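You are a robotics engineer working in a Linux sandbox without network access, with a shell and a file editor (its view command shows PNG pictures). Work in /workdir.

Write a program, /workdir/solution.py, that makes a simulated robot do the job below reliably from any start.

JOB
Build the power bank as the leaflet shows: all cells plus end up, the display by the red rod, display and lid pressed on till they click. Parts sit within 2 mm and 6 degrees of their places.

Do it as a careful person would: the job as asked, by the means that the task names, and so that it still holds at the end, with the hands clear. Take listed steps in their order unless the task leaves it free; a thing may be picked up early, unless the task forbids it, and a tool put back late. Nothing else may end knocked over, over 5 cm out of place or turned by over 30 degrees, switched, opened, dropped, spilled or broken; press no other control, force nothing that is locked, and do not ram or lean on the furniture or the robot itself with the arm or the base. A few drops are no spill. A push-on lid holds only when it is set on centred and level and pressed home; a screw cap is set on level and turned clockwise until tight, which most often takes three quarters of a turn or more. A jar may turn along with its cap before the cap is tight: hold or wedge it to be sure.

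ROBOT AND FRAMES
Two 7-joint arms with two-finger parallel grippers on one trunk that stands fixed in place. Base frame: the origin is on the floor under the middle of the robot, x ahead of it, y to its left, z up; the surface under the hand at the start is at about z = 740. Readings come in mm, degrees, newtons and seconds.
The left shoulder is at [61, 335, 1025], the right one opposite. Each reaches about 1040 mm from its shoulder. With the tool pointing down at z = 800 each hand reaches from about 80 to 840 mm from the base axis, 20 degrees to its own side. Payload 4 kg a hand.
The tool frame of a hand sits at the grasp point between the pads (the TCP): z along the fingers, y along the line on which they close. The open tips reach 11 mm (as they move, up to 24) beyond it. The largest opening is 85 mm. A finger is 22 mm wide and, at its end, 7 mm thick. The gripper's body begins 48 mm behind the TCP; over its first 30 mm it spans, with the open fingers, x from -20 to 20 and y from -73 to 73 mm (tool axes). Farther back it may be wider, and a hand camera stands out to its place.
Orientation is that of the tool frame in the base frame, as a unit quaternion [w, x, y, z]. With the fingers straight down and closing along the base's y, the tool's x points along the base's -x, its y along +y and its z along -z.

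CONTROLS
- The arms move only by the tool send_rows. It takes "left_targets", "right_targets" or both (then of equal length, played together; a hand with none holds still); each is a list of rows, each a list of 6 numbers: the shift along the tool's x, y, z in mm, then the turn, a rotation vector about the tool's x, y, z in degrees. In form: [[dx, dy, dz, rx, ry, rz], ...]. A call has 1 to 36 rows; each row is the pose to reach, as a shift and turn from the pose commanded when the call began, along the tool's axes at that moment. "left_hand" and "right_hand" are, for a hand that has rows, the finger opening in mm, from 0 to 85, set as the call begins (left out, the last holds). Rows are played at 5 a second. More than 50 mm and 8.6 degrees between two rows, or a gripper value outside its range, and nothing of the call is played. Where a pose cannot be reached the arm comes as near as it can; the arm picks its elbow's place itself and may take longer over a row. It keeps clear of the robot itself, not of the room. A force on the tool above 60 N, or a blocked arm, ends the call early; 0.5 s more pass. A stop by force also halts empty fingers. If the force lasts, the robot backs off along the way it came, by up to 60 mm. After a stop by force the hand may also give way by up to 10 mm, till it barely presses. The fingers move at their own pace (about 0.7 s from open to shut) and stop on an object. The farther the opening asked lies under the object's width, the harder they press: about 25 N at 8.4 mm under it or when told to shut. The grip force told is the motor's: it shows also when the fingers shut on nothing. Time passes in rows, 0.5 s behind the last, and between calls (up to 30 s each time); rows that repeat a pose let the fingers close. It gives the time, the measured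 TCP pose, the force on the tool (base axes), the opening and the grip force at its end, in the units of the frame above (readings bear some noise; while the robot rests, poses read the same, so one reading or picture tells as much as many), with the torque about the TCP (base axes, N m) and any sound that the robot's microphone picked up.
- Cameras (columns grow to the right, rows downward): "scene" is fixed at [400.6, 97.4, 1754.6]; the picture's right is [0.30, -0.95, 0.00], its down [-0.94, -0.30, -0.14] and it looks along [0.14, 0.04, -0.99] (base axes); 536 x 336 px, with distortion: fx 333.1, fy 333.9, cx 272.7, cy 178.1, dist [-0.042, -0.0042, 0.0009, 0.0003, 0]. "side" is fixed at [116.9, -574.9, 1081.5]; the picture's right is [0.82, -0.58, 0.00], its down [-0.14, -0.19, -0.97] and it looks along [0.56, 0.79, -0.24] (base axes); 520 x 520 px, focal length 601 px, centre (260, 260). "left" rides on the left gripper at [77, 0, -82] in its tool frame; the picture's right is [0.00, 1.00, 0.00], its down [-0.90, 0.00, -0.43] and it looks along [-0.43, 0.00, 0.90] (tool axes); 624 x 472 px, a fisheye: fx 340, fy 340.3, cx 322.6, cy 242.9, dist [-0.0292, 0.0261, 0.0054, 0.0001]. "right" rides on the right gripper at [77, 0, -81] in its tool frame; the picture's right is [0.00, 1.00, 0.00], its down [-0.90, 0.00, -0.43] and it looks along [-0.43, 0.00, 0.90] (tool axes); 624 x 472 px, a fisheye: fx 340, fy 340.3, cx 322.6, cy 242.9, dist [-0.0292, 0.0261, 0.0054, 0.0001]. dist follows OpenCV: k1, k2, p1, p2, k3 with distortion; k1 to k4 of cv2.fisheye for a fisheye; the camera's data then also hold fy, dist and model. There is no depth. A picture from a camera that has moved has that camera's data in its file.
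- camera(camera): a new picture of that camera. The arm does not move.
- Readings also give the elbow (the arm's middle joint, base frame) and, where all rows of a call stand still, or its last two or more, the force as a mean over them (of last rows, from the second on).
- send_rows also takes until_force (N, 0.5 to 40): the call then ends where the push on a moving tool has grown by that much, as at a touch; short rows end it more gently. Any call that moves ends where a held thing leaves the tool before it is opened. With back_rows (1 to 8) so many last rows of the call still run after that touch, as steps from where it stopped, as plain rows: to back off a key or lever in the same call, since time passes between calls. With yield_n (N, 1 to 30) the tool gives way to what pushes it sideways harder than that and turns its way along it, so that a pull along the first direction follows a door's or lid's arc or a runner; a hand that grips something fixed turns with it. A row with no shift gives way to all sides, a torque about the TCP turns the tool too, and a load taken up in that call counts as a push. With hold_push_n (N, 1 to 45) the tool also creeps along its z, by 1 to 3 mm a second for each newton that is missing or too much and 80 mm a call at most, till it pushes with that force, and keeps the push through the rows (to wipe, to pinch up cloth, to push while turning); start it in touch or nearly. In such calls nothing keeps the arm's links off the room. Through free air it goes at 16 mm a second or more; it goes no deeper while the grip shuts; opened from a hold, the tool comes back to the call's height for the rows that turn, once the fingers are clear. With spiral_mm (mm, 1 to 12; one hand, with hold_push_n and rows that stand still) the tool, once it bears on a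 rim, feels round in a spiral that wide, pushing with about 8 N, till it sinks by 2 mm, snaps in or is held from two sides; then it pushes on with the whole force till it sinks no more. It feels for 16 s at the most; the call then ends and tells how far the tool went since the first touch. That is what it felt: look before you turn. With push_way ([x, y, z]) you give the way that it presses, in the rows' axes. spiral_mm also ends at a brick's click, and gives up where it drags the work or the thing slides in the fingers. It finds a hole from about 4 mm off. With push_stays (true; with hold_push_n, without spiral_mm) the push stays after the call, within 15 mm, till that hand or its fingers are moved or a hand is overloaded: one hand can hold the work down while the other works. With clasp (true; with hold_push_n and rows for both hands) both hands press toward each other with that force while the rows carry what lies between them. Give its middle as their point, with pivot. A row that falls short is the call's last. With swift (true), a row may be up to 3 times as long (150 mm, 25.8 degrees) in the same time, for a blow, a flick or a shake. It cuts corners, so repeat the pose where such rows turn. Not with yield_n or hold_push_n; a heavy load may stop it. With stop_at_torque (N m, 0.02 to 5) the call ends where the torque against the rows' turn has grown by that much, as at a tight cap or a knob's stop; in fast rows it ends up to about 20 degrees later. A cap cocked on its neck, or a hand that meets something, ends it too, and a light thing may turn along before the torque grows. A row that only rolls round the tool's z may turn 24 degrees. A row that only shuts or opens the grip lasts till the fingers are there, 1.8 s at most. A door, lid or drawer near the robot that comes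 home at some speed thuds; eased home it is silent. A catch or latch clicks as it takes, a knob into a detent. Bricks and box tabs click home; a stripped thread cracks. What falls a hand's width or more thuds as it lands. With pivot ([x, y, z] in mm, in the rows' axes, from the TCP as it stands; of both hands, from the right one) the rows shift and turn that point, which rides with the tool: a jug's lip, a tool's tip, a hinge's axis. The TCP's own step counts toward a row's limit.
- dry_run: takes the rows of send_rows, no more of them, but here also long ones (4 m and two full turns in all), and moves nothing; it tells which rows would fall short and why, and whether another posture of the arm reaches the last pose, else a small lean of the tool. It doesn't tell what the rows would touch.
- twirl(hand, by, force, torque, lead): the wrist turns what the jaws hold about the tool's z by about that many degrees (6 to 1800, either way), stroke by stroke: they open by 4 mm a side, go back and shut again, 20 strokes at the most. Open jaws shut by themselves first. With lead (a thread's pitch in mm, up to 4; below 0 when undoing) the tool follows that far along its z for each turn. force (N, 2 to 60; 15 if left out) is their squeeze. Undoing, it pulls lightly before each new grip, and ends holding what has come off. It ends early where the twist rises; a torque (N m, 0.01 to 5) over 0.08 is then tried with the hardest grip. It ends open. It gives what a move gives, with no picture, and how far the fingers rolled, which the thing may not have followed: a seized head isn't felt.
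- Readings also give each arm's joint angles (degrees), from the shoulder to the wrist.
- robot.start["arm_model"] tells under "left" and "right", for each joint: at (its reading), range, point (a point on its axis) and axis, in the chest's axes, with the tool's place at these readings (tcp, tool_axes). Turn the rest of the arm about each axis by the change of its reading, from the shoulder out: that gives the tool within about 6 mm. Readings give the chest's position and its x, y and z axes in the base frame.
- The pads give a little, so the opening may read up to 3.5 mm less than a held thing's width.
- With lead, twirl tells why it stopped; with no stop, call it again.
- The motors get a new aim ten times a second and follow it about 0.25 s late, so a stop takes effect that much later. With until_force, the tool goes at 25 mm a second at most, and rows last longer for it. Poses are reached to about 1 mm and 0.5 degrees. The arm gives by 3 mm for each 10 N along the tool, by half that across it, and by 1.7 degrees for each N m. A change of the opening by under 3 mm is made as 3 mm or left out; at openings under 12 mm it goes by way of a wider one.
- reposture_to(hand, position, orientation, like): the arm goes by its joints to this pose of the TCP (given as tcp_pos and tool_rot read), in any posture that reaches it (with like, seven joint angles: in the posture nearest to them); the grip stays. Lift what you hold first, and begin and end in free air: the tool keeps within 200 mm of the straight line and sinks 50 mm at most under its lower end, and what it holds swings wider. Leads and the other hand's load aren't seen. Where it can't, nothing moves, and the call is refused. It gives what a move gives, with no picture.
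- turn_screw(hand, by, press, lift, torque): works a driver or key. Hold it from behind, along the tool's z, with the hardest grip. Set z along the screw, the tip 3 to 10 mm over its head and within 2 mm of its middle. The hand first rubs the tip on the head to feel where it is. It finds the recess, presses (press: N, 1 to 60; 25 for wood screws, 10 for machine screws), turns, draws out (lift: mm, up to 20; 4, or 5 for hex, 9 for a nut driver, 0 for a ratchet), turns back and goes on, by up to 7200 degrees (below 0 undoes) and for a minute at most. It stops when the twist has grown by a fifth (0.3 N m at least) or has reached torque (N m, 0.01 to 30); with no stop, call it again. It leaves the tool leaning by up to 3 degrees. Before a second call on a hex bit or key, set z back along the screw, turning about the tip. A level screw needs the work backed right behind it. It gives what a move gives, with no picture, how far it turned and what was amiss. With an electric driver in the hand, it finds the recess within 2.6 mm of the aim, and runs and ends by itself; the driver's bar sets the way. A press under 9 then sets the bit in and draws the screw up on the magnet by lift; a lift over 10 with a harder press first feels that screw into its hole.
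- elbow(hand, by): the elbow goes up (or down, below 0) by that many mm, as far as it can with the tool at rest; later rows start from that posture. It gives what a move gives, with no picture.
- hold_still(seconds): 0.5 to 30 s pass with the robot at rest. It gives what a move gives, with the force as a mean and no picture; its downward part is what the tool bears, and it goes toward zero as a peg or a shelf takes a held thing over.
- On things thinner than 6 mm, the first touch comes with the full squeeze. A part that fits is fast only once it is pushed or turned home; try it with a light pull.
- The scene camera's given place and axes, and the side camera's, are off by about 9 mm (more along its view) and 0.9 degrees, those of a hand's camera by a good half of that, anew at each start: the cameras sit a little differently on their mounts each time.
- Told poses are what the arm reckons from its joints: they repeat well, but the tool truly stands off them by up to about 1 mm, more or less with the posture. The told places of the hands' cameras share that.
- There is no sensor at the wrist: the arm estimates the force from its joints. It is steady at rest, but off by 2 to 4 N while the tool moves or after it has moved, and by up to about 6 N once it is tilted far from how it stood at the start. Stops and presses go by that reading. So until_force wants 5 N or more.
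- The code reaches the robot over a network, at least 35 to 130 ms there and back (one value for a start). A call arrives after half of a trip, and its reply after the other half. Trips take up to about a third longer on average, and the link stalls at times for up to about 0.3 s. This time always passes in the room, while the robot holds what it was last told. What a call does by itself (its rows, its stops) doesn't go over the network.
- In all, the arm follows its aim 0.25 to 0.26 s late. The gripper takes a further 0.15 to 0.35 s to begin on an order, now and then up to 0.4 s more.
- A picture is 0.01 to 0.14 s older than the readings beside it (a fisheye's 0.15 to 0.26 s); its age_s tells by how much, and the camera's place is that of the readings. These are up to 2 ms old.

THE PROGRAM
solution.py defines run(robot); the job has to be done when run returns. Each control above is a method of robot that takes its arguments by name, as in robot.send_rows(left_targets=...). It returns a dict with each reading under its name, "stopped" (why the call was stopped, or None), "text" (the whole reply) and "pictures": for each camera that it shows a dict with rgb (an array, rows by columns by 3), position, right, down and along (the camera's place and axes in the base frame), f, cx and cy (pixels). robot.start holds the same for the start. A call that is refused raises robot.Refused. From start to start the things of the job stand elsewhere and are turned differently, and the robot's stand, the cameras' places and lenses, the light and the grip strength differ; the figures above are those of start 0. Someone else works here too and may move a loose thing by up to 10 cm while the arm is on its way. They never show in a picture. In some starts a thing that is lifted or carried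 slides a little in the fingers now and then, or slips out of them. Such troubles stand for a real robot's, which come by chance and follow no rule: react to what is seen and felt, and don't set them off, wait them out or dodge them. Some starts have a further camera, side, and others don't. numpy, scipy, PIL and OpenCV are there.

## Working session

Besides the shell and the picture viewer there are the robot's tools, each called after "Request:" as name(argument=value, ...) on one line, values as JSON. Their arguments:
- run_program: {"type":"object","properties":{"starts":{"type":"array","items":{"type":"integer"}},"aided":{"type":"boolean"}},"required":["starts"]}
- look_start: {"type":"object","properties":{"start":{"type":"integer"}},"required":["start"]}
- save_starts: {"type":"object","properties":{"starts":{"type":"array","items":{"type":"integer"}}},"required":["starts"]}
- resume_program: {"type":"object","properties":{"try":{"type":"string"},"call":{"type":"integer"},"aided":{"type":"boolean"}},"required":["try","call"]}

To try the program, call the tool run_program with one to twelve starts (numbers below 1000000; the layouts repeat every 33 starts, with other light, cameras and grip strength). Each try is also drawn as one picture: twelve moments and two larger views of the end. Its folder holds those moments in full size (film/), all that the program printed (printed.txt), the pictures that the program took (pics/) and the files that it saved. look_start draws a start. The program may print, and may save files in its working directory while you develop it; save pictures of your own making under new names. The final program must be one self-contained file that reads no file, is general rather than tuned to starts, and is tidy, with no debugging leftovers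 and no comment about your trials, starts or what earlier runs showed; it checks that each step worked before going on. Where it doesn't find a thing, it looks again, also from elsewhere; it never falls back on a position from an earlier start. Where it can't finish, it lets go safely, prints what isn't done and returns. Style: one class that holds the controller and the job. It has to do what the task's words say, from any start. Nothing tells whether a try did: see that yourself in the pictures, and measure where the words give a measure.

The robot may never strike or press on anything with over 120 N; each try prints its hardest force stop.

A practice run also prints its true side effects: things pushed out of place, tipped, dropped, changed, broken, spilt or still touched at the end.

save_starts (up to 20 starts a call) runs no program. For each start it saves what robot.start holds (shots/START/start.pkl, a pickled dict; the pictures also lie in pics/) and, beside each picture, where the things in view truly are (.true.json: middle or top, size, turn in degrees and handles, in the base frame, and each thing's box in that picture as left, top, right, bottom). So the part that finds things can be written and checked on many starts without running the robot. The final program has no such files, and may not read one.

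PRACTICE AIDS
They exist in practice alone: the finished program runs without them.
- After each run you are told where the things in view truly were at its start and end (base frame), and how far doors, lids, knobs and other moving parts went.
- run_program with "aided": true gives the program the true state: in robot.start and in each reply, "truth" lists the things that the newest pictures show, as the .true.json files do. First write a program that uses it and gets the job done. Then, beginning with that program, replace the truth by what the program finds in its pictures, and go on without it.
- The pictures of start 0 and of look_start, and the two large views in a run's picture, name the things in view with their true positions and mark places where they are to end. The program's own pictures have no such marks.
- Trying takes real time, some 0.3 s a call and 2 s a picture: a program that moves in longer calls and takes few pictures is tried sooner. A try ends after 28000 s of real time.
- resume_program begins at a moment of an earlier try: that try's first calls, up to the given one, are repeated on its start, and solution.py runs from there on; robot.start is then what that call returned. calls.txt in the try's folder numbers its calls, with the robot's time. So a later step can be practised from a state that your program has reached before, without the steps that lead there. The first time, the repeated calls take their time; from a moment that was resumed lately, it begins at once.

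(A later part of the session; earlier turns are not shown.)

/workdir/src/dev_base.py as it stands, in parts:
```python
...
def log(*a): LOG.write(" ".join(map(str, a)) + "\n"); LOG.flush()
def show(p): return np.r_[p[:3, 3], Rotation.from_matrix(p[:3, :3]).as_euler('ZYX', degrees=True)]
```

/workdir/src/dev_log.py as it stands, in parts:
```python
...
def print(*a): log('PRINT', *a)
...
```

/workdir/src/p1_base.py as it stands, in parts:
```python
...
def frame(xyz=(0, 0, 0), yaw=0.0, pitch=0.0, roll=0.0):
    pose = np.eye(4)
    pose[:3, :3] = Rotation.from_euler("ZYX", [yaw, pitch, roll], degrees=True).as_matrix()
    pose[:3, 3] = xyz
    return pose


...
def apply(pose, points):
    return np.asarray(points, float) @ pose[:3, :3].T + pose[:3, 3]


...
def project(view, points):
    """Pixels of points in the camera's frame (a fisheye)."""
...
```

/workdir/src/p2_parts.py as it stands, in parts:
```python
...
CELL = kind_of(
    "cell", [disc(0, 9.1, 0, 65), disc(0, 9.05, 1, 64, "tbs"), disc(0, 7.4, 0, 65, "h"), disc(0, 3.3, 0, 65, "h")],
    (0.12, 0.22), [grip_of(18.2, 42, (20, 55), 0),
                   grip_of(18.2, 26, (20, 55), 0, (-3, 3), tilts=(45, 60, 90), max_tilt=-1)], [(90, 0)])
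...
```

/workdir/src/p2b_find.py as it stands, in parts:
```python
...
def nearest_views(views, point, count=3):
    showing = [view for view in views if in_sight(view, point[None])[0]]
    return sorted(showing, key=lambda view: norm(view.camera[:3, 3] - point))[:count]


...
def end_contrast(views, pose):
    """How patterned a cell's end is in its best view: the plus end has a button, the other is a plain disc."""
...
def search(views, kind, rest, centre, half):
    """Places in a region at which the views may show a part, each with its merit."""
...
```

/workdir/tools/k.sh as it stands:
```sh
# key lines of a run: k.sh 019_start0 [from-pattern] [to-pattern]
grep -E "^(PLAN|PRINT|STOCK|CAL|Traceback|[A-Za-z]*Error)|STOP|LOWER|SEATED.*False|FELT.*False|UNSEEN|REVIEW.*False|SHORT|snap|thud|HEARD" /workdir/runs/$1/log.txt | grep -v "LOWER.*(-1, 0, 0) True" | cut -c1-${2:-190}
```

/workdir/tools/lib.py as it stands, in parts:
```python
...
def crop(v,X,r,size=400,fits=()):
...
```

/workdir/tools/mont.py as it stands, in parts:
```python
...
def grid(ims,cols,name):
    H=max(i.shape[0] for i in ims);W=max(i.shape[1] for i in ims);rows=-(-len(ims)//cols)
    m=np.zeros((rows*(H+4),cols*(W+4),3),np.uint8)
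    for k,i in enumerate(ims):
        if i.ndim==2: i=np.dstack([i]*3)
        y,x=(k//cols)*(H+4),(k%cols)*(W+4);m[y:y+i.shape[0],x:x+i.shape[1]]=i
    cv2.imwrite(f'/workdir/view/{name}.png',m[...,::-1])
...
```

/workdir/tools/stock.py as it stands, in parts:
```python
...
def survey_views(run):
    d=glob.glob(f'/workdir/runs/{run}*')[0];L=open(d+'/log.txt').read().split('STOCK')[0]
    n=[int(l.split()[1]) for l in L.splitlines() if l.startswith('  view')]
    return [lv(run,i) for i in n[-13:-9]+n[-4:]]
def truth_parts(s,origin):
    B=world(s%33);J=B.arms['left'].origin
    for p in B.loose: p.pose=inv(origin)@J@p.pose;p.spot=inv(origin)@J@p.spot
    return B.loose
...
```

View /workdir/start0/pics/000_scene.png

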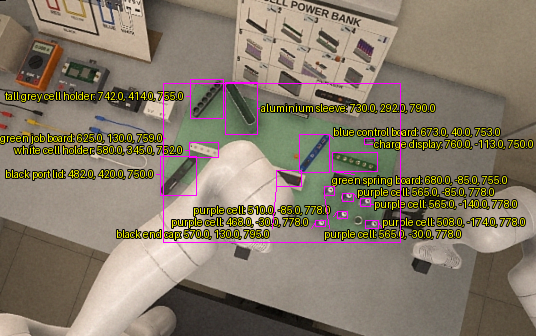

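```bash
cd /workdir; cat tools/mont.py tools/lay.py; for s in 1 8 29 32; do echo == $s; bash tools/k.sh 027_start$s 150 | head -70; done | head -220
```

```text
import sys,pickle;sys.path.insert(0,'/workdir/tools')
from cam import *
def load(d,n): return pickle.load(open(f'/workdir/runs/{d}/{n}.pkl','rb'))
def persp(p,target,halfw,halfh,scale,up=None):
    """virtual pinhole view centred on target; scale px/mm at the target"""
    o=np.array(p['position']);z=np.array(target,float)-o;D=np.linalg.norm(z);z/=D
    r=-np.array(p['right']);r-=z*(r@z);r/=np.linalg.norm(r);dn=np.cross(z,r)
    u,v=np.meshgrid(np.arange(-halfw*scale,halfw*scale)/scale,np.arange(-halfh*scale,halfh*scale)/scale)
    X=np.array(target)+u[...,None]*r+v[...,None]*dn
    uv=project(p,X).astype(np.float32)
    return cv2.remap(p['rgb'],uv[...,0],uv[...,1],cv2.INTER_CUBIC)
def ortho(p,c,yaw,halfw,halfh,scale):
    """top view on plane z=c[2]; picture right = direction yaw"""
    a=np.radians(yaw);r=np.array([np.cos(a),np.sin(a),0]);dn=np.array([np.sin(a),-np.cos(a),0])
    u,v=np.meshgrid(np.arange(-halfw*scale,halfw*scale)/scale,np.arange(-halfh*scale,halfh*scale)/scale)
    X=np.array(c,float)+u[...,None]*r+v[...,None]*dn
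    uv=project(p,X).astype(np.float32)
    return cv2.remap(p['rgb'],uv[...,0],uv[...,1],cv2.INTER_CUBIC)
def grid(ims,cols,name):
    H=max(i.shape[0] for i in ims);W=max(i.shape[1] for i in ims);rows=-(-len(ims)//cols)
    m=np.zeros((rows*(H+4),cols*(W+4),3),np.uint8)
    for k,i in enumerate(ims):
        if i.ndim==2: i=np.dstack([i]*3)
        y,x=(k//cols)*(H+4),(k%cols)*(W+4);m[y:y+i.shape[0],x:x+i.shape[1]]=i
    cv2.imwrite(f'/workdir/view/{name}.png',m[...,::-1])
def gam(im,g=0.6): return (255*(im/255.)**g).astype(np.uint8)
import json,glob,sys,pickle
def things(s):
    out=[]
    for f in sorted(glob.glob(f'/workdir/shots/{s}/pics/*.true.json')):
        for t in json.load(open(f))['things']:
            if not any(o['name']==t['name'] and o['centre']==t['centre'] for o in out): out.append(t)
    return sorted(out,key=lambda t:t['name'])
if __name__=='__main__':
  for s in sys.argv[1:]:
    st=pickle.load(open(f'/workdir/shots/{s}/start.pkl','rb'))
    print('==',s,list(st['pictures']),st['left_tcp_pos'],st['right_tcp_pos'],st['chest position'])
    for t in things(s): print('  ',t['name'],t['centre'],t['size'],t['yaw'],t['tilt'],t['foot_top_z'],{k:v for k,v in t.items() if k not in('name','centre','size','yaw','tilt','foot_top_z','box')} or '')
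== 1
CAL left [570.02 129.92 756.38 -90.11   0.     0.  ] [ 1.84 -3.43 -2.14  0.16  0.09  0.56]
CAL right [570.36 129.12 757.   -90.12   0.     0.  ] [-4.1  -4.41 10.02  0.7  -0.1   0.09]
STOCK 47s
PLAN 0 spring board call 62 ('spring board', 'right', (0, 0, 0, 0), 0, 'cost 0.0', 'direct') 0s
  mv r call 89 t 171 [ -0.48  -0.26  33.6  179.96] e [  0.48  -0.26 -28.58] 8 STOP  F [0.4, 0.3, 1.8] o 0.0  load None
PLAN 1 grey holder call 90 ('sleeve', 'left', (0, 0, 0, 0), 0, 'cost 8.5', ('detour', array([-260. ,  135. ,  -10.5,   45. ,    0. ,    0. ]))) 7s
STOCK 1s
  REVIEW sleeve False [-215.38  139.65  -11.08    0.01    0.14    0.38] sc 0.44 st 0.04
PLAN 1 grey holder call 94 ('sleeve', 'left', (0, 0, 0, 0), 0, 'cost 7.0', ('detour', array([-260. ,  135. ,  -10.5,   45. ,    0. ,    0. ]))) 4s
PLAN 1 grey holder call 116 ('grey holder', 'left', (0, 0, 0, 0), 0, 'cost 0.0', 'direct') 0s
  mv l call 130 t 250 [-178.34   83.84   33.32   11.55] e [0.92 0.02 0.06]  STOP stopped in row 3 (left hand): the held thing left the tool; the comma
PRINT Setback: the grey holder slipped out of the fingers
STOCK 28s
PLAN 1 grey holder call 158 ('grey holder', 'left', (0, 0, 0, 0), 0, 'cost 0.5', 'direct') 0s
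  mv l call 187 t 370 [ 0.02 -0.42 48.02 -0.05] e [  0.02   0.42 -27.91] 8 STOP  F [1.6, -0.9, 2.2] o 0.0  load None
PLAN 2 cell call 188 ('cell', 'left', (0, 0, 0, 0), 0, 'cost 0.0', 'direct') 0s
  mv l call 216 t 417 [-51.48  -0.02  98.22  90.34] e [ -0.02   0.52 -28.21] 8 STOP  F [0.2, -0.1, 2.6] o 0.0  load None
PLAN 3 cell call 217 ('cell', 'left', (0, 0, 0, 0), 0, 'cost 0.0', 'direct') 0s
  mv l call 245 t 465 [-30.78   0.52  98.02  90.11] e [  0.52   0.42 -28.01] 8 STOP  F [0.8, -0.8, 1.9] o 0.0  load None
PLAN 4 cell call 246 ('cell', 'left', (0, 0, 0, 0), 0, 'cost 0.0', 'direct') 0s
  mv l call 274 t 514 [-9.98  0.26 98.22 90.34] e [  0.26   0.42 -28.21] 8 STOP  F [0.4, -1.1, 3.4] o 0.0  load None
PLAN 5 cell call 275 ('cell', 'left', (0, 0, 0, 0), 0, 'cost 0.0', 'direct') 0s
  mv l call 303 t 562 [10.62  0.2  98.12 90.11] e [  0.2    0.22 -28.11] 8 STOP  F [0.4, -0.1, 2.8] o 0.0  load None
PLAN 6 cell call 304 ('cell', 'left', (0, 0, 0, 0), 0, 'cost 0.0', 'direct') 0s
  mv l call 332 t 610 [31.62  0.14 98.32 89.99] e [  0.14   0.42 -28.31] 8 STOP  F [1.3, -1.5, 1.9] o 0.0  load None
PLAN 7 cell call 333 ('cell', 'left', (0, 0, -60, 0), 0, 'cost 16.7', ('detour', array([-180. ,  100. ,  -10.5,    0. ,    0. ,    0. ]))) 1s
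  HAND cell [ 0. -0. -0.  0. -0.  0.] UNSEEN
PLAN 7 cell call 355 ('cell', 'left', (0, 0, 0, 0), 0, 'cost 0.0', 'direct') 0s
  mv l call 374 t 678 [  52.22    0.08   75.42 -179.73] e [ 0.37 -0.2  -2.3 ] 6 STOP  F [0.3, -1.9, 3.1] o 18.0  load [52.25 -0.26  9.04  0.27 -0.05 -
  mv l call 383 t 693 [52.22  0.48 98.22 89.99] e [  0.48   0.22 -28.21] 8 STOP  F [0.9, 0.9, 2.6] o 0.0  load None
PLAN 8 white holder call 384 ('white holder', 'left', (0, 0, 0, 0), 0, 'cost 0.0', 'direct') 0s
  mv l call 412 t 746 [  0.32   0.58 100.22  -0.05] e [  0.32  -0.58 -28.01] 8 STOP  F [0.7, 1.1, 4.0] o 0.0  load None
PLAN 9 control board call 413 ('control board', 'left', (0, 0, 0, 180), 0, 'cost 0.0', 'direct') 0s
  mv l call 440 t 797 [-32.78   0.42 113.32  -0.05] e [  0.22  -0.42 -28.11] 8 STOP  F [-1.1, -0.7, 2.8] o 0.0  load None
PLAN 10 display call 441 ('display', 'right', (0, 0, -15, 180), 0, 'cost 8.5', ('detour', array([  0. , 100. , -10.5,  90. ,   0. ,   0. ]))) 0s
PLAN 10 display call 464 ('display', 'left', (0, 0, 0, 180), 0, 'cost 0.5', 'direct') 0s
  mv l call 489 t 882 [ 43.12   0.96 114.42  -0.05] e [  1.12  -0.96 -28.91] 13 STOP  F [-0.9, -0.8, 2.7] o 0.0  load None
  mv l call 490 t 885 [ 42.62   0.66 113.52  -0.05] e [  0.62  -0.66 -28.01] 17 STOP  F [2.1, -0.1, 3.3] o 0.0 snap load None
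PLAN 11 button call 491 ('button', 'left', (0, 0, 0, 0), 0, 'cost 0.0', 'direct') 0s
  mv l call 509 t 918 [ 13.22  -0.09 108.12 179.95] e [ 0.1   0.01 -1.96] 6 STOP  F [1.6, 0.2, 2.3] o 12.1  load [11.92 -0.18 81.22 -0.05  0.13 -0.16]
PLAN 12 sleeve call 515 ('sleeve', 'left', (0, 0, 0, 0), 0, 'cost 0.0', 'direct') 0s
  mv l call 533 t 951 [   0.82   -0.62  182.22 -179.89] e [ -1.19   0.05 -90.73] 6 STOP  F [0.2, 0.3, 1.2] o 28.8  load [ 1.15 -0.24 89.14 -0.1   0.21
  mv l call 536 t 953 [   0.62    0.48  182.12 -179.57] e [ -1.03   1.12 -83.05] 8 STOP  F [-0.2, -0.7, 1.0] o 28.8  load [ 1.3   1.34 78.96  0.12  0.
  LOWER sleeve (-1, 0, 0) False
  mv l call 544 t 963 [   0.02   -0.82  182.72 -179.73] e [ -0.51  -0.4  -80.42] 6 STOP  F [-0.2, -0.4, 0.3] o 28.8  load [ 0.99 -1.22 79.04  0.12 -0.
  mv l call 547 t 965 [  -0.08   -0.42  182.62 -179.73] e [ -0.78   0.34 -83.11] 8 STOP  F [0.8, -0.3, 0.4] o 28.8  load [ 0.46 -0.69 79.23 -0.07  0.0
  LOWER sleeve (1, 0, 0) False
  mv l call 555 t 974 [   0.82    0.88  182.52 -179.73] e [ -0.78  -0.14 -80.56] 6 STOP  F [0.8, -0.8, 2.1] o 28.8  load [ 1.35  0.71 79.24 -0.09 -0.0
  mv l call 558 t 977 [   0.42    1.18  182.42 -179.73] e [ -0.36   0.24 -82.79] 8 STOP  F [0.9, -1.8, -0.1] o 28.8  load [ 0.9   1.38 78.96 -0.04 -0.
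  LOWER sleeve (-1, 1.2, 0) False
  mv l call 566 t 986 [  -1.68    1.08  182.52 -179.24] e [ -0.54   0.13 -80.59] 6 STOP  F [1.0, -0.4, 2.7] o 28.8  load [-1.18  0.91 79.28  0.39  0.0
  mv l call 569 t 989 [  -1.38    1.78  182.22 -179.24] e [ -0.97   0.8  -82.78] 8 STOP  F [0.2, 0.0, -0.2] o 28.8  load [-0.65  2.28 78.97  0.45 -0.0
  LOWER sleeve (-1, -1.2, 0) False
  mv l call 577 t 998 [  -0.18    0.48  182.62 -179.97] e [ -0.5   -0.53 -80.17] 6 STOP  F [0.7, 0.3, 0.7] o 28.8  load [ 0.47  0.15 78.8  -0.09 -0.05
  mv l call 580 t 1001 [  -0.58    1.38  182.12 -179.89] e [ -0.63   0.42 -82.76] 8 STOP  F [3.1, -1.3, 0.6] o 28.8  load [-0.33  1.69 78.88 -0.22  0.
  LOWER sleeve (1, 0, 1.2) False
  mv l call 588 t 1010 [  -0.18   -1.42  182.72 -179.73] e [ -0.71  -0.21 -80.56] 6 STOP  F [1.7, -0.1, 1.1] o 28.8  load [ 0.78 -1.15 79.14  0.17 -0.
  mv l call 591 t 1013 [  -0.28   -1.42  182.72 -179.73] e [ -0.89   0.01 -83.47] 8 STOP  F [-0.2, 0.7, 0.8] o 28.8  load [-0.09 -1.46 79.54 -0.06  0.
  LOWER sleeve (1, 0, -1.2) False
PRINT Setback: the sleeve does not go into its seat
PLAN 12 sleeve call 603 ('sleeve', 'left', (0, 0, 0, 0), 0, 'cost 0.0', 'direct') 0s
  mv l call 621 t 1056 [   0.12    1.18  166.72 -179.41] e [ -0.66   0.02 -80.7 ] 6 STOP  F [-0.1, -2.7, 0.9] o 28.8  load [-0.18  1.41 79.4   0.21  0
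  mv l call 624 t 1059 [   0.02    1.78  166.52 -179.49] e [ -0.82   0.69 -82.56] 8 STOP  F [0.4, -0.5, 2.3] o 28.8  load [ 0.08  1.83 78.75  0.16  0.
  LOWER sleeve (-1, 0, 0) False
  mv l call 632 t 1068 [ -0.68  -0.32 167.02 179.95] e [ -0.3   -0.73 -80.25] 6 STOP  F [0.3, -0.1, 2.4] o 28.8  load [-0.32 -0.67 78.9  -0.14 -0.05 -
  mv l call 635 t 1071 [ -0.98   0.08 166.92 179.95] e [ -0.39  -0.12 -82.85] 8 STOP  F [-0.5, -1.9, 0.4] o 28.8  load [-0.95  0.43 78.99 -0.36  0.15 
  LOWER sleeve (1, 0, 0) False
  mv l call 643 t 1080 [   1.62    0.98  166.62 -179.49] e [ -1.19  -0.16 -80.52] 6 STOP  F [0.4, -0.9, 0.9] o 28.8  load [ 1.55  0.78 79.23  0.14  0.
  mv l call 646 t 1083 [   1.32    1.38  166.42 -179.57] e [ -1.24   0.18 -82.51] 8 STOP  F [0.0, -0.3, 1.3] o 28.8  load [ 1.24  1.85 78.72  0.07  0.
  LOWER sleeve (-1, 1.2, 0) False
== 8
CAL left [570.38 130.34 756.46 -89.99   0.     0.  ] [ 4.27 -3.86  7.43 -0.07  0.08 -0.  ]
CAL right [571.17 130.99 757.21 -90.     0.     0.  ] [ 3.37 -5.74 -7.07  0.35  0.17  0.13]
STOCK 49s
PLAN 0 spring board call 62 ('spring board', 'right', (0, 0, 0, 0), 0, 'cost 0.0', 'direct') 0s
  mv r call 89 t 175 [ -0.41   0.43  32.99 179.92] e [  0.41   0.43 -27.97] 8 STOP  F [-0.7, 1.0, 0.7] o 0.0  load None
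PLAN 1 grey holder call 90 ('grey holder', 'left', (0, 0, 0, 0), 0, 'cost 0.5', 'direct') 0s
  mv l call 105 t 202 [-113.16  -10.25  135.14 -169.46] e [112.96  25.04 -12.57]  STOP stopped in row 8 (left hand): the held thing left the tool; the
PRINT Setback: the grey holder slipped out of the fingers
STOCK 33s
PLAN 1 grey holder call 133 ('grey holder', 'left', (0, 0, 0, 0), 0, 'cost 0.5', 'direct') 0s
  mv l call 162 t 327 [ 0.14  0.12 47.94  0.15] e [  0.14  -0.12 -27.82] 8 STOP  F [-0.7, 0.7, 2.8] o 0.0  load None
PLAN 2 cell call 163 ('cell', 'left', (0, 0, 0, 0), 0, 'cost 0.0', 'direct') 0s
  mv l call 191 t 376 [-51.86   0.64  98.04  90.33] e [  0.64   0.14 -28.02] 8 STOP  F [0.2, 0.4, 2.5] o 0.0  load None
PLAN 3 cell call 192 ('cell', 'left', (0, 0, 0, 0), 0, 'cost 0.0', 'direct') 0s
  mv l call 220 t 426 [-31.16   0.53  98.14  89.99] e [  0.53   0.04 -28.12] 8 STOP  F [0.5, 0.2, -0.2] o 0.0  load None
PLAN 4 cell call 221 ('cell', 'left', (0, 0, 0, 0), 0, 'cost 0.0', 'direct') 0s
  mv l call 250 t 476 [-10.26   0.53  98.14  90.33] e [  0.53   0.14 -28.12] 8 STOP  F [0.2, -1.4, 3.2] o 0.0  load None
PLAN 5 cell call 251 ('cell', 'left', (0, 0, 0, 0), 0, 'cost 0.0', 'direct') 0s
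  mv l call 279 t 525 [10.54  0.22 98.34 89.76] e [  0.22   0.14 -28.32] 8 STOP  F [0.4, 1.0, 2.7] o 0.0  load None
PLAN 6 cell call 280 ('cell', 'left', (0, 0, 0, 0), 0, 'cost 0.0', 'direct') 0s
  mv l call 308 t 572 [31.74  0.72 98.14 89.99] e [  0.72   0.54 -28.12] 8 STOP  F [0.6, 0.6, 1.1] o 0.0  load None
PLAN 7 cell call 309 ('cell', 'right', (0, 0, 0, 0), 0, 'cost 0.5', 'direct') 0s
  mv r call 338 t 624 [51.99  0.43 98.29 89.89] e [  0.43  -0.01 -28.27] 8 STOP  F [0.7, 0.5, -0.6] o 0.0  load None
PLAN 8 white holder call 339 ('white holder', 'left', (0, 0, 0, 0), 0, 'cost 0.5', 'direct') 0s
  mv l call 354 t 651 [-253.33  140.19  134.44 -145.55] e [252.82 174.05 -13.49]  STOP stopped in row 4 (left hand): the held thing left the tool; the
PRINT Setback: the white holder slipped out of the fingers
STOCK 25s
PLAN 8 white holder call 382 ('white holder', 'left', (0, 0, 0, 0), 0, 'cost 0.5', 'direct') 0s
  mv l call 411 t 769 [ -0.06   0.52 100.24  -0.1 ] e [ -0.06  -0.52 -28.02] 8 STOP  F [2.0, 0.6, 4.9] o 0.0  load None
PLAN 9 control board call 412 ('control board', 'right', (0, 0, -30, 0), 0, 'cost 4.1', 'direct') 0s
  mv r call 440 t 818 [ -33.31   -0.17  113.59 -179.81] e [  0.82   0.36 -28.36] 8 STOP  F [-3.5, -0.4, 1.3] o 0.0  load None
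PLAN 10 display call 441 ('display', 'right', (0, 0, 0, 0), 0, 'cost 0.0', 'direct') 0s
  mv r call 465 t 856 [  41.89    0.53  114.49 -179.92] e [  0.11   0.53 -28.97] 13 STOP  F [0.3, -1.8, 3.0] o 0.0  load None
  mv r call 466 t 859 [ 41.59   0.13 113.29 179.92] e [  0.41   0.13 -27.77] 17 STOP  F [0.5, -0.8, 2.5] o 0.0 snap load None
PLAN 11 button call 467 None 1s
PRINT Setback: there is no way to take the button
STOCK 11s
PLAN 11 button call 495 None 1s
PRINT Setback: there is no way to take the button
STOCK 11s
PLAN 11 button call 523 None 1s
PRINT Setback: there is no way to take the button
STOCK 11s
PLAN 11 button call 551 None 1s
PRINT Setback: there is no way to take the button
PRINT Not fitted: button
PRINT Not fitted: sleeve
PRINT Not fitted: lid
== 29
CAL left [620.25 180.47 756.5  -90.11   0.     0.  ] [ 1.17  1.81 -2.55  0.06 -0.21 -0.32]
CAL right [620.05 180.18 755.57 -90.07   0.     0.  ] [-4.51  0.42 12.02 -0.27  0.26 -0.01]
STOCK 47s
PLAN 0 spring board call 62 ('spring board', 'right', (0, 18, -15, 0), 0, 'cost 3.0', 'direct') 0s
  mv r call 89 t 179 [   0.08    0.45   34.23 -179.54] e [  2.67   3.44 -28.89] 8 STOP  F [0.4, -0.3, 0.8] o 0.0  load None
PLAN 1 grey holder call 90 ('grey holder', 'left', (0, 0, 0, 0), 0, 'cost 0.5', 'direct') 0s
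  mv l call 120 t 244 [ 0.37  0.45 47.7   0.11] e [  0.37  -0.45 -27.58] 8 STOP  F [-0.1, 1.3, 2.1] o 0.0  load None
PLAN 2 cell call 121 ('cell', 'left', (0, 0, 0, 0), 0, 'cost 0.0', 'direct') 0s
  mv l call 149 t 294 [-51.64   1.06  98.    90.22] e [  1.06   0.36 -27.98] 8 STOP  F [0.0, 0.7, 1.9] o 0.0  load None
PLAN 3 cell call 150 ('cell', 'left', (0, 0, 0, 0), 0, 'cost 0.0', 'direct') 0s
  mv l call 179 t 346 [-30.73   0.29  98.    89.99] e [  0.29   0.47 -27.98] 8 STOP  F [-0.6, 0.2, 2.2] o 0.0  load None
PLAN 4 cell call 180 ('cell', 'left', (0, 0, 0, 0), 0, 'cost 0.0', 'direct') 0s
  mv l call 208 t 397 [-9.73  0.43 98.   89.88] e [  0.43   0.67 -27.98] 8 STOP  F [-1.6, -0.3, 0.8] o 0.0  load None
PLAN 5 cell call 209 ('cell', 'left', (0, 0, 0, 0), 0, 'cost 0.0', 'direct') 0s
  mv l call 237 t 447 [10.97  0.37 98.1  90.11] e [  0.37   0.57 -28.08] 8 STOP  F [-0.5, -0.1, 1.6] o 0.0  load None
PLAN 6 cell call 238 ('cell', 'left', (0, 0, 0, 0), 0, 'cost 0.0', 'direct') 0s
  mv l call 266 t 498 [31.07  0.61 98.   89.76] e [  0.61  -0.13 -27.98] 8 STOP  F [0.8, 0.3, 0.4] o 0.0  load None
PLAN 7 cell call 267 ('cell', 'left', (1, 3, -60, 0), 0, 'cost 22.5', ('detour', array([ -90. ,  100. ,  -10.5, -135. ,    0. ,    0. ]))) 2s
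PLAN 7 cell call 270 ('cell', 'right', (0, 0, -45, 0), 0, 'cost 16.7', ('detour', array([-90. , 100. , -10.5, -45. ,   0. ,   0. ]))) 2s
PLAN 7 cell call 295 ('cell', 'left', (0, 0, 0, 0), 0, 'cost 0.5', 'direct') 0s
  mv l call 325 t 615 [52.57  0.25 98.   90.11] e [  0.25   0.57 -27.98] 8 STOP  F [-1.6, 0.3, 1.8] o 0.0  load None
PLAN 8 white holder call 326 ('white holder', 'left', (0, 0, 0, 0), 0, 'cost 0.0', 'direct') 0s
  mv l call 354 t 666 [  0.27  -0.35 100.4    0.11] e [  0.27   0.35 -28.18] 8 STOP  F [-0.7, 0.4, 3.3] o 0.0  load None
PLAN 9 control board call 355 ('control board', 'right', (0, 11, -30, 0), 0, 'cost 6.2', 'direct') 0s
  mv r call 383 t 714 [ -33.32    0.21  115.03 -178.95] e [  5.36   5.36 -28.84] 8 STOP  F [0.4, -0.9, 0.7] o 0.0  load None
  FELT control board False
PLAN 10 display call 384 ('display', 'right', (0, 0, 0, 0), 0, 'cost 7.5', ('detour', array([ 90. , -72. , -10.5, -45. ,   0. ,   0. ]))) 1s
PLAN 10 display call 407 ('display', 'left', (0, 0, 0, 180), 0, 'cost 0.5', 'direct') 0s
PLAN 10 display call 411 ('display', 'left', (0, 0, 0, 0), 0, 'cost 0.0', 'direct') 0s
  mv l call 437 t 816 [ 42.47   0.63 114.1    0.11] e [  0.47  -0.63 -28.58] 13 STOP  F [-1.6, 1.1, 2.6] o 0.0  load None
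  mv l call 438 t 820 [ 41.87   0.33 113.1    0.11] e [ -0.13  -0.33 -27.58] 17 STOP  F [-1.6, 1.0, 3.4] o 0.0 snap load None
PLAN 11 button call 439 ('button', 'left', (0, 0, -15, 0), 0, 'cost 1.0', 'direct') 0s
PLAN 12 sleeve call 464 ('sleeve', 'left', (0, 0, -15, 0), 0, 'cost 1.0', 'direct') 0s
  mv l call 482 t 884 [  5.47  -0.34 163.8  179.95] e [ 20.01   0.17 -72.53] 6 STOP  F [-0.7, 0.3, -0.5] o 28.9  load [-0.55 -0.23 73.77 -0.11 -0.06 -
  mv l call 495 t 912 [ -7.1  -15.76 111.8    0.19] e [ -0.1   -0.24 -27.58] 8 STOP  F [-1.0, 0.8, 2.5] o 0.0  load None
PLAN 13 lid call 496 ('lid', 'left', (0, 0, 0, 0), 0, 'cost 0.0', 'direct') 0s
  mv l call 522 t 961 [ -7.24   0.64 116.3   -0.05] e [ -0.24  -0.64 -29.08] 13 STOP  F [-1.7, 1.4, 2.6] o 0.0  load None
  mv l call 523 t 965 [ -7.04   0.84 115.4   -0.05] e [ -0.04  -0.84 -28.18] 17 STOP  F [-1.6, 0.8, 1.9] o 0.0 snap load None
== 32
CAL left [569.77 230.68 756.23 -89.97   0.     0.  ] [ 2.39 -5.83 -0.31  0.68  0.13  0.27]
CAL right [569.82 230.07 756.39 -90.02   0.     0.  ] [-1.98  2.99 -1.18 -0.4   0.13  0.3 ]
STOCK 48s
PLAN 0 spring board call 62 ('spring board', 'left', (0, 0, 0, 0), 0, 'cost 0.5', 'direct') 0s
  mv l call 91 t 183 [ 0.18 -0.17 33.27  0.29] e [  0.18   0.17 -28.25] 8 STOP  F [-0.3, 1.1, 2.8] o 0.0  load None
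PLAN 1 grey holder call 92 ('grey holder', 'left', (0, 0, 0, 0), 0, 'cost 0.0', 'direct') 0s
  mv l call 111 t 218 [  -0.02    0.13   35.07 -179.39] e [-0.28  0.18 -1.89] 6 STOP  F [0.1, 1.1, 0.4] o 23.9  load [-0.19  0.04  6.25  0.54 -0.03 -0
  mv l call 121 t 239 [ 0.28  0.53 47.97 -0.2 ] e [  0.28  -0.53 -27.85] 8 STOP  F [1.0, 1.8, 1.0] o 0.0  load None
PLAN 2 cell call 122 ('cell', 'left', (0, 0, 0, 0), 0, 'cost 0.0', 'direct') 0s
  mv l call 150 t 286 [-51.62  -0.14  98.07  89.97] e [ -0.14   0.38 -28.05] 8 STOP  F [0.9, 2.0, 0.3] o 0.0  load None
PLAN 3 cell call 151 ('cell', 'left', (0, 0, 0, 0), 0, 'cost 0.0', 'direct') 0s
  SEATED cell False
  mv l call 179 t 335 [-30.72   0.35  98.17  89.97] e [  0.35   0.48 -28.15] 8 STOP  F [0.3, 1.4, 1.8] o 0.0  load None
PLAN 4 cell call 180 ('cell', 'left', (0, 0, 0, 0), 0, 'cost 0.0', 'direct') 0s
  mv l call 208 t 384 [-10.22   0.54  98.07  89.74] e [  0.54   0.18 -28.05] 8 STOP  F [0.3, 0.7, 0.5] o 0.0  load None
PLAN 5 cell call 209 ('cell', 'left', (0, 0, 0, 0), 0, 'cost 0.0', 'direct') 0s
  mv l call 228 t 417 [  10.18   -0.98   75.27 -179.71] e [-0.07 -0.03 -1.93] 6 STOP  F [0.9, 0.1, 1.6] o 17.9  load [10.54 -0.66  9.22  0.29 -0.15  0
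  mv l call 237 t 434 [10.18  0.12 98.07 90.08] e [  0.12  -0.22 -28.05] 8 STOP  F [1.1, 1.3, 1.6] o 0.0  load None
PLAN 6 cell call 238 ('cell', 'left', (0, 0, 0, 0), 0, 'cost 0.0', 'direct') 0s
  mv l call 266 t 482 [31.38  0.41 97.97 90.08] e [  0.41   0.18 -27.95] 8 STOP  F [1.1, 2.0, 1.1] o 0.0  load None
PLAN 7 cell call 267 ('cell', 'left', (0, 0, -60, 0), 0, 'cost 16.7', ('detour', array([-180. ,  -72. ,  -10.5,    0. ,    0. ,    0. ]))) 1s
PLAN 7 cell call 270 ('cell', 'right', (0, 0, -45, 0), 0, 'cost 16.7', ('detour', array([-180. ,  -72. ,  -10.5,    0. ,    0. ,    0. ]))) 1s
PLAN 7 cell call 295 ('cell', 'left', (0, 0, 0, 0), 0, 'cost 0.5', 'direct') 0s
  mv l call 324 t 582 [52.38  0.4  98.27 89.85] e [  0.4    0.38 -28.25] 8 STOP  F [-0.3, 1.4, 0.8] o 0.0  load None
PLAN 8 white holder call 325 ('white holder', 'left', (0, 18, -15, 0), 0, 'cost 3.0', 'direct') 0s
  mv l call 344 t 615 [  24.48    0.02   93.27 -179.71] e [ 0.26  0.17 -2.29] 6 STOP  F [-0.7, 0.4, 2.4] o 23.9  load [ 0.14 -0.08 64.82  0.06  0.07 -
  mv l call 354 t 634 [ -0.02   0.43 100.27  -0.03] e [ -0.02  -0.43 -28.05] 8 STOP  F [1.0, 1.7, 1.5] o 0.0  load None
PLAN 9 control board call 355 ('control board', 'left', (0, 0, 0, 0), 0, 'cost 0.0', 'direct') 0s
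  mv l call 383 t 681 [-32.92   0.45 113.37   0.13] e [  0.08  -0.45 -28.15] 8 STOP  F [1.5, 0.8, 0.4] o 0.0  load None
PLAN 10 display call 384 ('display', 'right', (0, 0, -15, 0), 0, 'cost 1.5', 'direct') 0s
  mv r call 409 t 723 [ 41.97   0.6  114.61 179.95] e [  1.49   2.01 -28.99] 13 STOP  F [-2.7, 2.5, 0.9] o 0.0  load None
  mv r call 410 t 728 [ 41.57   0.7  113.51 179.88] e [  1.83   2.06 -27.87] 17 STOP  F [-0.5, 0.4, 1.8] o 0.0 snap load None
PLAN 11 button call 411 ('button', 'right', (0, 0, -15, 0), 0, 'cost 1.0', 'direct') 0s
PRINT Setback: the fingers missed the button
PLAN 11 button call 424 ('button', 'right', (0, 0, -15, 0), 0, 'cost 1.0', 'direct') 0s
PRINT Setback: the fingers missed the button
PLAN 11 button call 437 ('button', 'right', (0, 0, -15, 0), 0, 'cost 1.0', 'direct') 0s
  HAND button [0. 0. 0. 0. 0. 0.] UNSEEN
PLAN 11 button call 452 ('button', 'right', (0, 0, -15, 0), 0, 'cost 1.0', 'direct') 0s
  HAND button [0. 0. 0. 0. 0. 0.] UNSEEN
PLAN 11 button call 467 ('button', 'right', (0, 0, -15, 0), 0, 'cost 1.0', 'direct') 0s
SHORT clock: 823.2
  mv r call 478 t 825 [369.   151.04  16.71 159.03] e [-12.85   6.44  -7.48]  STOP stopped (right hand): the held thing left the tool; the commanded p
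PRINT Setback: the right arm fell short
PLAN 11 button call 481 ('button', 'right', (0, 0, -15, 0), 0, 'cost 1.0', 'direct') 0s
STOCK 0s
  REVIEW button False [347.35 150.17 -16.5    0.     0.    -0.  ] sc 0.54 st 0.02
PLAN 11 button call 484 ('button', 'right', (0, 0, -15, 0), 0, 'cost 1.0', 'direct') 0s
  HAND button [0. 0. 0. 0. 0. 0.] UNSEEN
PLAN 11 button call 499 ('button', 'right', (0, 0, -15, 0), 0, 'cost 1.0', 'direct') 0s
PRINT Setback: the fingers missed the button
PRINT Not fitted: button
PRINT Not fitted: sleeve
PRINT Not fitted: lid
```

```bash
cd /workdir/tools; export OMP_NUM_THREADS=1 OPENBLAS_NUM_THREADS=1
cat > disp.py <<'E'
from stock import *
import re
def disp_views():
    out=[]
    for d in sorted(glob.glob('/workdir/runs/02[0-9]_start*'))+sorted(glob.glob('/workdir/runs/019*')):
        if not os.path.exists(d+'/log.txt'): continue
        L=open(d+'/log.txt').read().splitlines();n=None;run=os.path.basename(d)
        for i,l in enumerate(L):
            if l.startswith('  view'): n=int(l.split()[1])
            if l.startswith('  REVIEW display True'):
                p=np.array(re.search(r'\[(.*?)\]',l).group(1).split(),float)
                out.append((run,n,frame(p[:3],*p[3:])))
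    return out
def flat(v,pose,hx,hy,z,s=10):
    x,y=np.meshgrid(np.arange(-hx*s,hx*s)/s,-np.arange(-hy*s,hy*s)/s)
    P=apply(inv(v.camera)@pose,np.stack([x,y,np.full_like(x,z)],-1))
    return cv2.remap(rgb(v),project(v,P).astype(np.float32),None,cv2.INTER_CUBIC)
if __name__=='__main__':
    ims=[]
    for run,n,p in disp_views():
        print(run,n,show(p))
        for k in (0,1):
            try: v=lv(run,n+k)
            except: continue
            im=flat(v,p,18,11,8,8);cv2.putText(im,f'{run[1:3]}_{run[9:]} v{n+k} d{norm(v.camera[:3,3]-p[:3,3]):.0f}',(2,12),0,.4,(255,255,0));ims.append(im)
    grid(ims,4,'a')
E
python3 disp.py
```

```text
022_start13 73 [269.63 148.48 -10.5  -28.29  -0.01   0.01]
022_start2 79 [245.04 163.11 -10.53   0.01   0.01   0.  ]
027_start1 89 [268.5  200.24 -10.54 131.81  -0.01   0.02]
027_start1 93 [  0.16  98.98 -10.5   90.49   0.     0.  ]
027_start29 74 [312.89 118.82 -10.52 175.     0.01   0.  ]
027_start29 78 [ 89.83 -70.58 -10.5  134.85   0.     0.  ]
027_start29 79 [ 90.14 -70.87 -10.53 135.19   0.01   0.  ]
027_start32 74 [244.5  163.04 -10.52  -0.25   0.01   0.  ]
027_start8 91 [245.19 163.17 -10.53   0.35   0.     0.  ]
```

View /workdir/view/a.png

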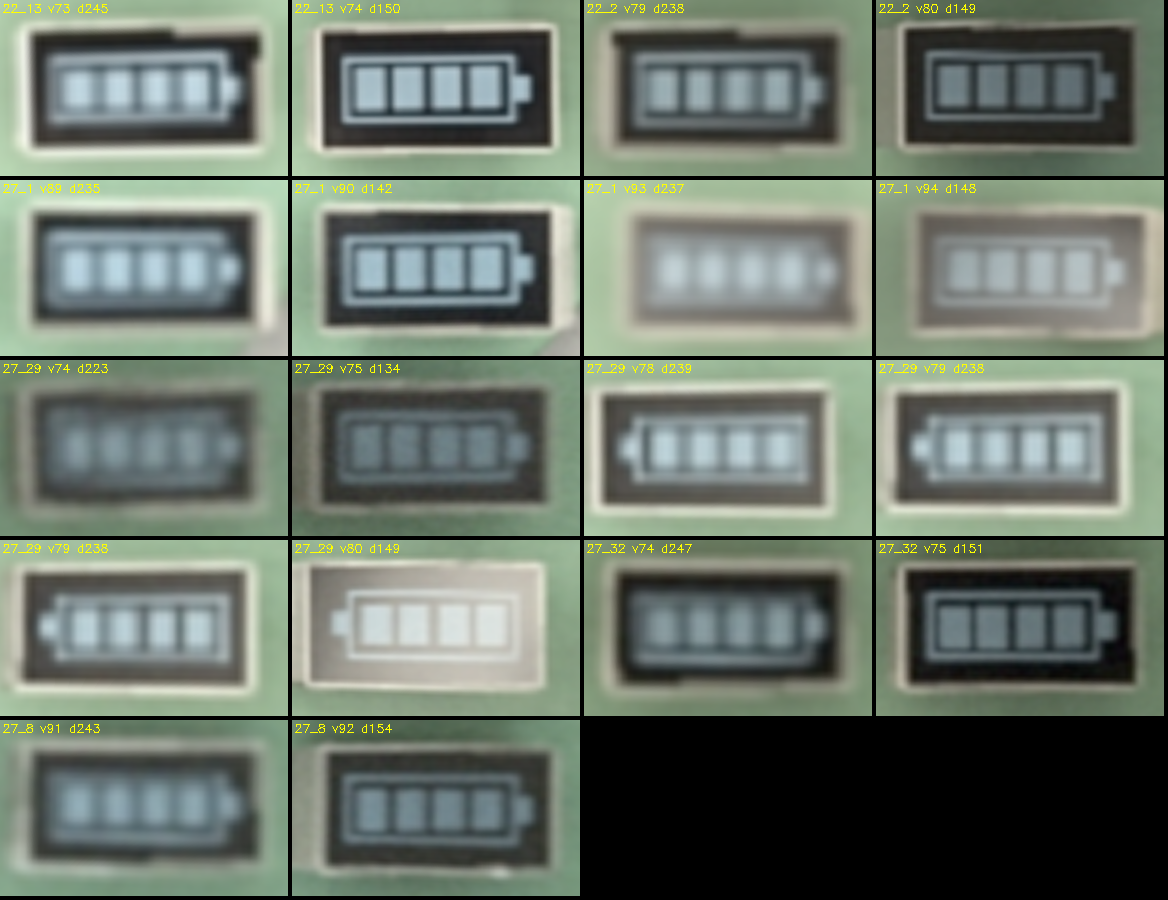

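```bash
cd /workdir/tools; export OMP_NUM_THREADS=1 OPENBLAS_NUM_THREADS=1
grep -n -A42 "^PLAN 7 cell call 333" /workdir/runs/027_start1/log.txt | cut -c1-200; grep -A16 "^STOCK" /workdir/runs/027_start1/log.txt | grep "cell False"
cat > lc.py <<'E'
from stock import *
run=sys.argv[1];s=int(run.split('start')[1]);ns=list(map(int,sys.argv[2:]))
V=[lv(run,n) for n in ns];T=truth_parts(s,V[0].origin)
p=[p for p in T if p.kind is CELL and not p.rest.upright][0];print(show(p.pose),p.t)
grid([crop(v,p.spot[:3,3]+(0,0,9),9000/norm(v.camera[:3,3]-p.spot[:3,3])*2,300) for v in V],4,'a')
E

```

```text
415:PLAN 7 cell call 333 ('cell', 'left', (0, 0, -60, 0), 0, 'cost 16.7', ('detour', array([-180. ,  100. ,  -10.5,    0. ,    0. ,    0. ]))) 1s
416-  mv l call 334 t 617 [ 339.49  -38.28  133.62 -179.28] e [ 0.19 -0.62 -1.45]    F [1.2, 1.2, 0.4] o 85.1  load None
417-  view 70 t 618
418-    fit cell sc 0.42 n 221 pose [ 404.35  -36.83   -7.43 -179.39   89.99   -0.24] d [ 0.03 -0.18 -0.15 -0.27 -0.01 -0.  ]
419-  REVIEW cell True [ 404.18  -36.83   -7.39    0.51   89.96 -179.93] sc 0.47 st 0.02
420-  mv l call 337 t 620 [ 340.79  -37.38  132.32 -179.66] e [-0.23 -0.06  0.3 ]    F [0.7, 0.0, -0.1] o 32.3  load None
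421-  mv l call 338 t 624 [ 340.39  -37.88   38.22 -179.66] e [ 0.02 -0.56 -0.06] 9   F [0.4, 0.6, 0.8] o 32.3  load None
422-  view 71 t 625
423-    fit cell sc 0.40 n 220 pose [ 404.22  -36.89   -7.27 -179.45   89.98   -0.08] d [-0.12  0.06 -0.05 -0.19 -0.06 -0.  ]
424-  mv l call 341 t 627 [ 340.79  -37.48   13.02 -179.66] e [ 0.03 -0.16  0.76] 9   F [1.2, 1.2, 1.5] o 32.3  load None
425-  mv l call 342 t 628 [ 340.69  -37.78   13.92 -179.66] e [-0.33 -0.46 -0.07]    F [0.8, 0.9, 1.7] o 18.0  load None
426-  mv l call 343 t 630 [ 340.69  -37.78   13.92 -179.66] e [-0.33 -0.46 -0.07]    F [0.5, 1.0, 1.4] o 18.0  load None
427-  view 72 t 631
428-    fit cell sc 0.49 n 146 pose [404.28 -36.91  -7.67  62.97 -89.86 -62.26] d [-0.49  0.54 -0.03  0.36  0.29 -0.03]
429-  HAND cell [-0.49  0.54 -0.03  0.36  0.29 -0.03] 
430-  view 73 t 637
431-      T cell [-180.27  100.64  137.62] 11.0 177
432-    fit cell sc 0.20 n 147 pose [-179.66  101.    105.78    0.13    0.45    0.08] d [-0.43 -0.03 -0.21  0.03  0.5   0.01]
433-    fit cell sc 0.17 n 145 pose [-179.4   101.03  102.63    0.12    0.22    0.07] d [-0.17 -0.   -0.86  0.02  0.27  0.  ]
434-    fit cell sc 0.17 n 147 pose [-179.1   101.04  101.79    0.12   -0.27    0.06] d [ 0.13  0.01  0.81  0.   -0.21 -0.  ]
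435-    fit cell sc 0.11 n 149 pose [-178.66  100.99  100.42    0.13   -0.86    0.1 ] d [ 0.57 -0.04  1.93  0.04 -0.81  0.01]
436-    fit cell sc 0.06 n 155 pose [-179.23  101.05   96.12    0.11   -0.07    0.05] d [ 0.01  0.02  0.13 -0.01 -0.02 -0.  ]
437-  HAND cell [ 0. -0. -0.  0. -0.  0.] UNSEEN
438-  mv l call 350 t 638 [-158.27   99.58  169.62  179.51] e [-0.1  -0.29 -0.18]    F [-0.2, -3.1, 2.4] o 18.0  load [-179.81   99.67  106.01    0.1     0.02   -0.  ]
439-  mv l call 351 t 643 [-158.57   99.98   62.22  179.37] e [-0.72  0.12  0.53] 9   F [-1.2, -3.5, 1.2] o 18.0  load [-180.06  100.05   -1.4     0.03   -0.02   -0.04]
440-  mv l call 352 t 645 [-158.37   99.88   54.12  179.59] e [ 1.68 -0.   -1.11] 6   F [-1.0, -3.6, 5.8] o 18.0  load [-179.99  100.07   -9.46    0.06    0.09    0.07]
441-  mv l call 353 t 646 [-158.07   99.78   51.92  179.59] e [-0.37 -0.09 -0.26]    F [0.5, -1.9, 3.0] o 27.9  load None
442-PLAN 7 cell call 355 ('cell', 'left', (0, 0, 0, 0), 0, 'cost 0.0', 'direct') 0s
443-  view 74 t 654
444-      T cell [-182.27   99.64   21.62] 11.0 180
445-    fit cell sc 0.52 n 220 pose [-182.72  100.06  -10.57   -0.     -0.11    0.29] d [-2.72  0.06 -0.07  0.29 -0.11 -0.  ]
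446-  REVIEW cell True [-182.72  100.06  -10.57   -0.     -0.11    0.29] sc 0.52 st 0.01
447-  mv l call 359 t 655 [-182.67   99.83  130.32  179.7 ] e [-0.18  0.11 -0.05]    F [0.7, -1.0, 1.4] o 32.8  load None
448-  mv l call 360 t 657 [-182.97   99.53   88.52  179.7 ] e [ 0.12 -0.19  0.24] 9   F [0.7, -0.6, 1.2] o 32.8  load None
449-  view 75 t 658
450-    fit cell sc 0.55 n 220 pose [-182.36  100.02  -10.69   -0.     -0.27    0.35] d [ 0.37 -0.04 -0.13  0.06 -0.17 -0.  ]
451-  mv l call 363 t 660 [-182.77   99.33   55.72  179.7 ] e [-0.08 -0.39  0.1 ] 9   F [2.5, -0.3, 1.0] o 32.8  load None
452-  mv l call 364 t 662 [-182.77   99.43   55.72  179.7 ] e [-0.08 -0.29  0.1 ]    F [2.4, -0.2, 1.0] o 18.0  load None
453-  mv l call 365 t 663 [-182.77   99.33   55.72  179.7 ] e [-0.08 -0.39  0.1 ]    F [2.4, 0.1, 1.0] o 18.0  load None
454-  view 76 t 664
455-    fit cell sc 0.39 n 150 pose [-182.5   100.    -10.63   -0.18   -0.11    0.71] d [ 0.38  0.2  -0.06  0.39 -0.22  0.  ]
456-  HAND cell [ 0.38  0.2  -0.06  0.39 -0.22  0.  ] 
457-  mv l call 369 t 668 [ 52.51 -49.92 160.22 179.78] e [-0.56 -0.68 -0.87]    F [-1.3, -0.2, -0.8] o 18.0  load [ 52.72 -50.19  93.87  -0.21  -0.14  -0.01]
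    cell False [404.2  -37.07  -6.92   0.4   89.86 179.61] sc 0.65 st 0.00 m 1.32
    cell False [404.17 -37.01  -6.74   0.29  89.8  179.72] sc 0.64 st 0.00 m 1.31
```

```bash
cd /workdir/tools; export OMP_NUM_THREADS=1 OPENBLAS_NUM_THREADS=1
python3 - <<'E'
from stock import *
run='027_start1'
V=survey_views(run);X=np.array([372,-37,-7.])
N=nearest_views(V,X,4)+[lv(run,n) for n in (70,71,72)]
ims=[crop(v,X,17000/norm(v.camera[:3,3]-X),290) for v in N]
for n in (74,75,76):
    v=lv(run,n);Y=np.array([-182.5,100,54]);ims.append(crop(v,Y,7000/norm(v.camera[:3,3]-Y),290))
for n in (66,67,68):
    v=lv(run,n);print(show(v.tool))
    Y=apply(v.tool,(0,0,0))*(1,1,0)+(0,0,54);ims.append(crop(v,Y,7000/norm(v.camera[:3,3]-Y),290))
grid(ims,4,'a')
P=frame((404.2,-37,-7.3),0.5,90,180)
for v in N: print(v.camera[:3,3],end_contrast([v],P),end_contrast([v],frame((339.2,-37,-7.3),0.5,90,0)))
E
```

```text
[ 208.68  -84.73   89.12   30.08   -0.15 -179.91]
[ 209.38  -85.12   56.32   30.08   -0.12 -179.96]
[ 31.01 -49.06 159.92 179.96   0.17 179.7 ]
[276.48 -39.19 274.95] 0.12 0.12
[278.95 173.18 275.7 ] 0.12 0.12
[ 64.81 -49.03 275.07] 0.20453107795209635 0.12
[ 77.4  151.03 277.21] 0.17018749001204594 0.12
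[228.03 -37.86 162.74] 0.11942641996900524 0.12
[229.22 -36.6   68.64] 0.18208547079529344 0.12
[229.42 -36.52  43.96] 0.1797734376283554 0.12
```

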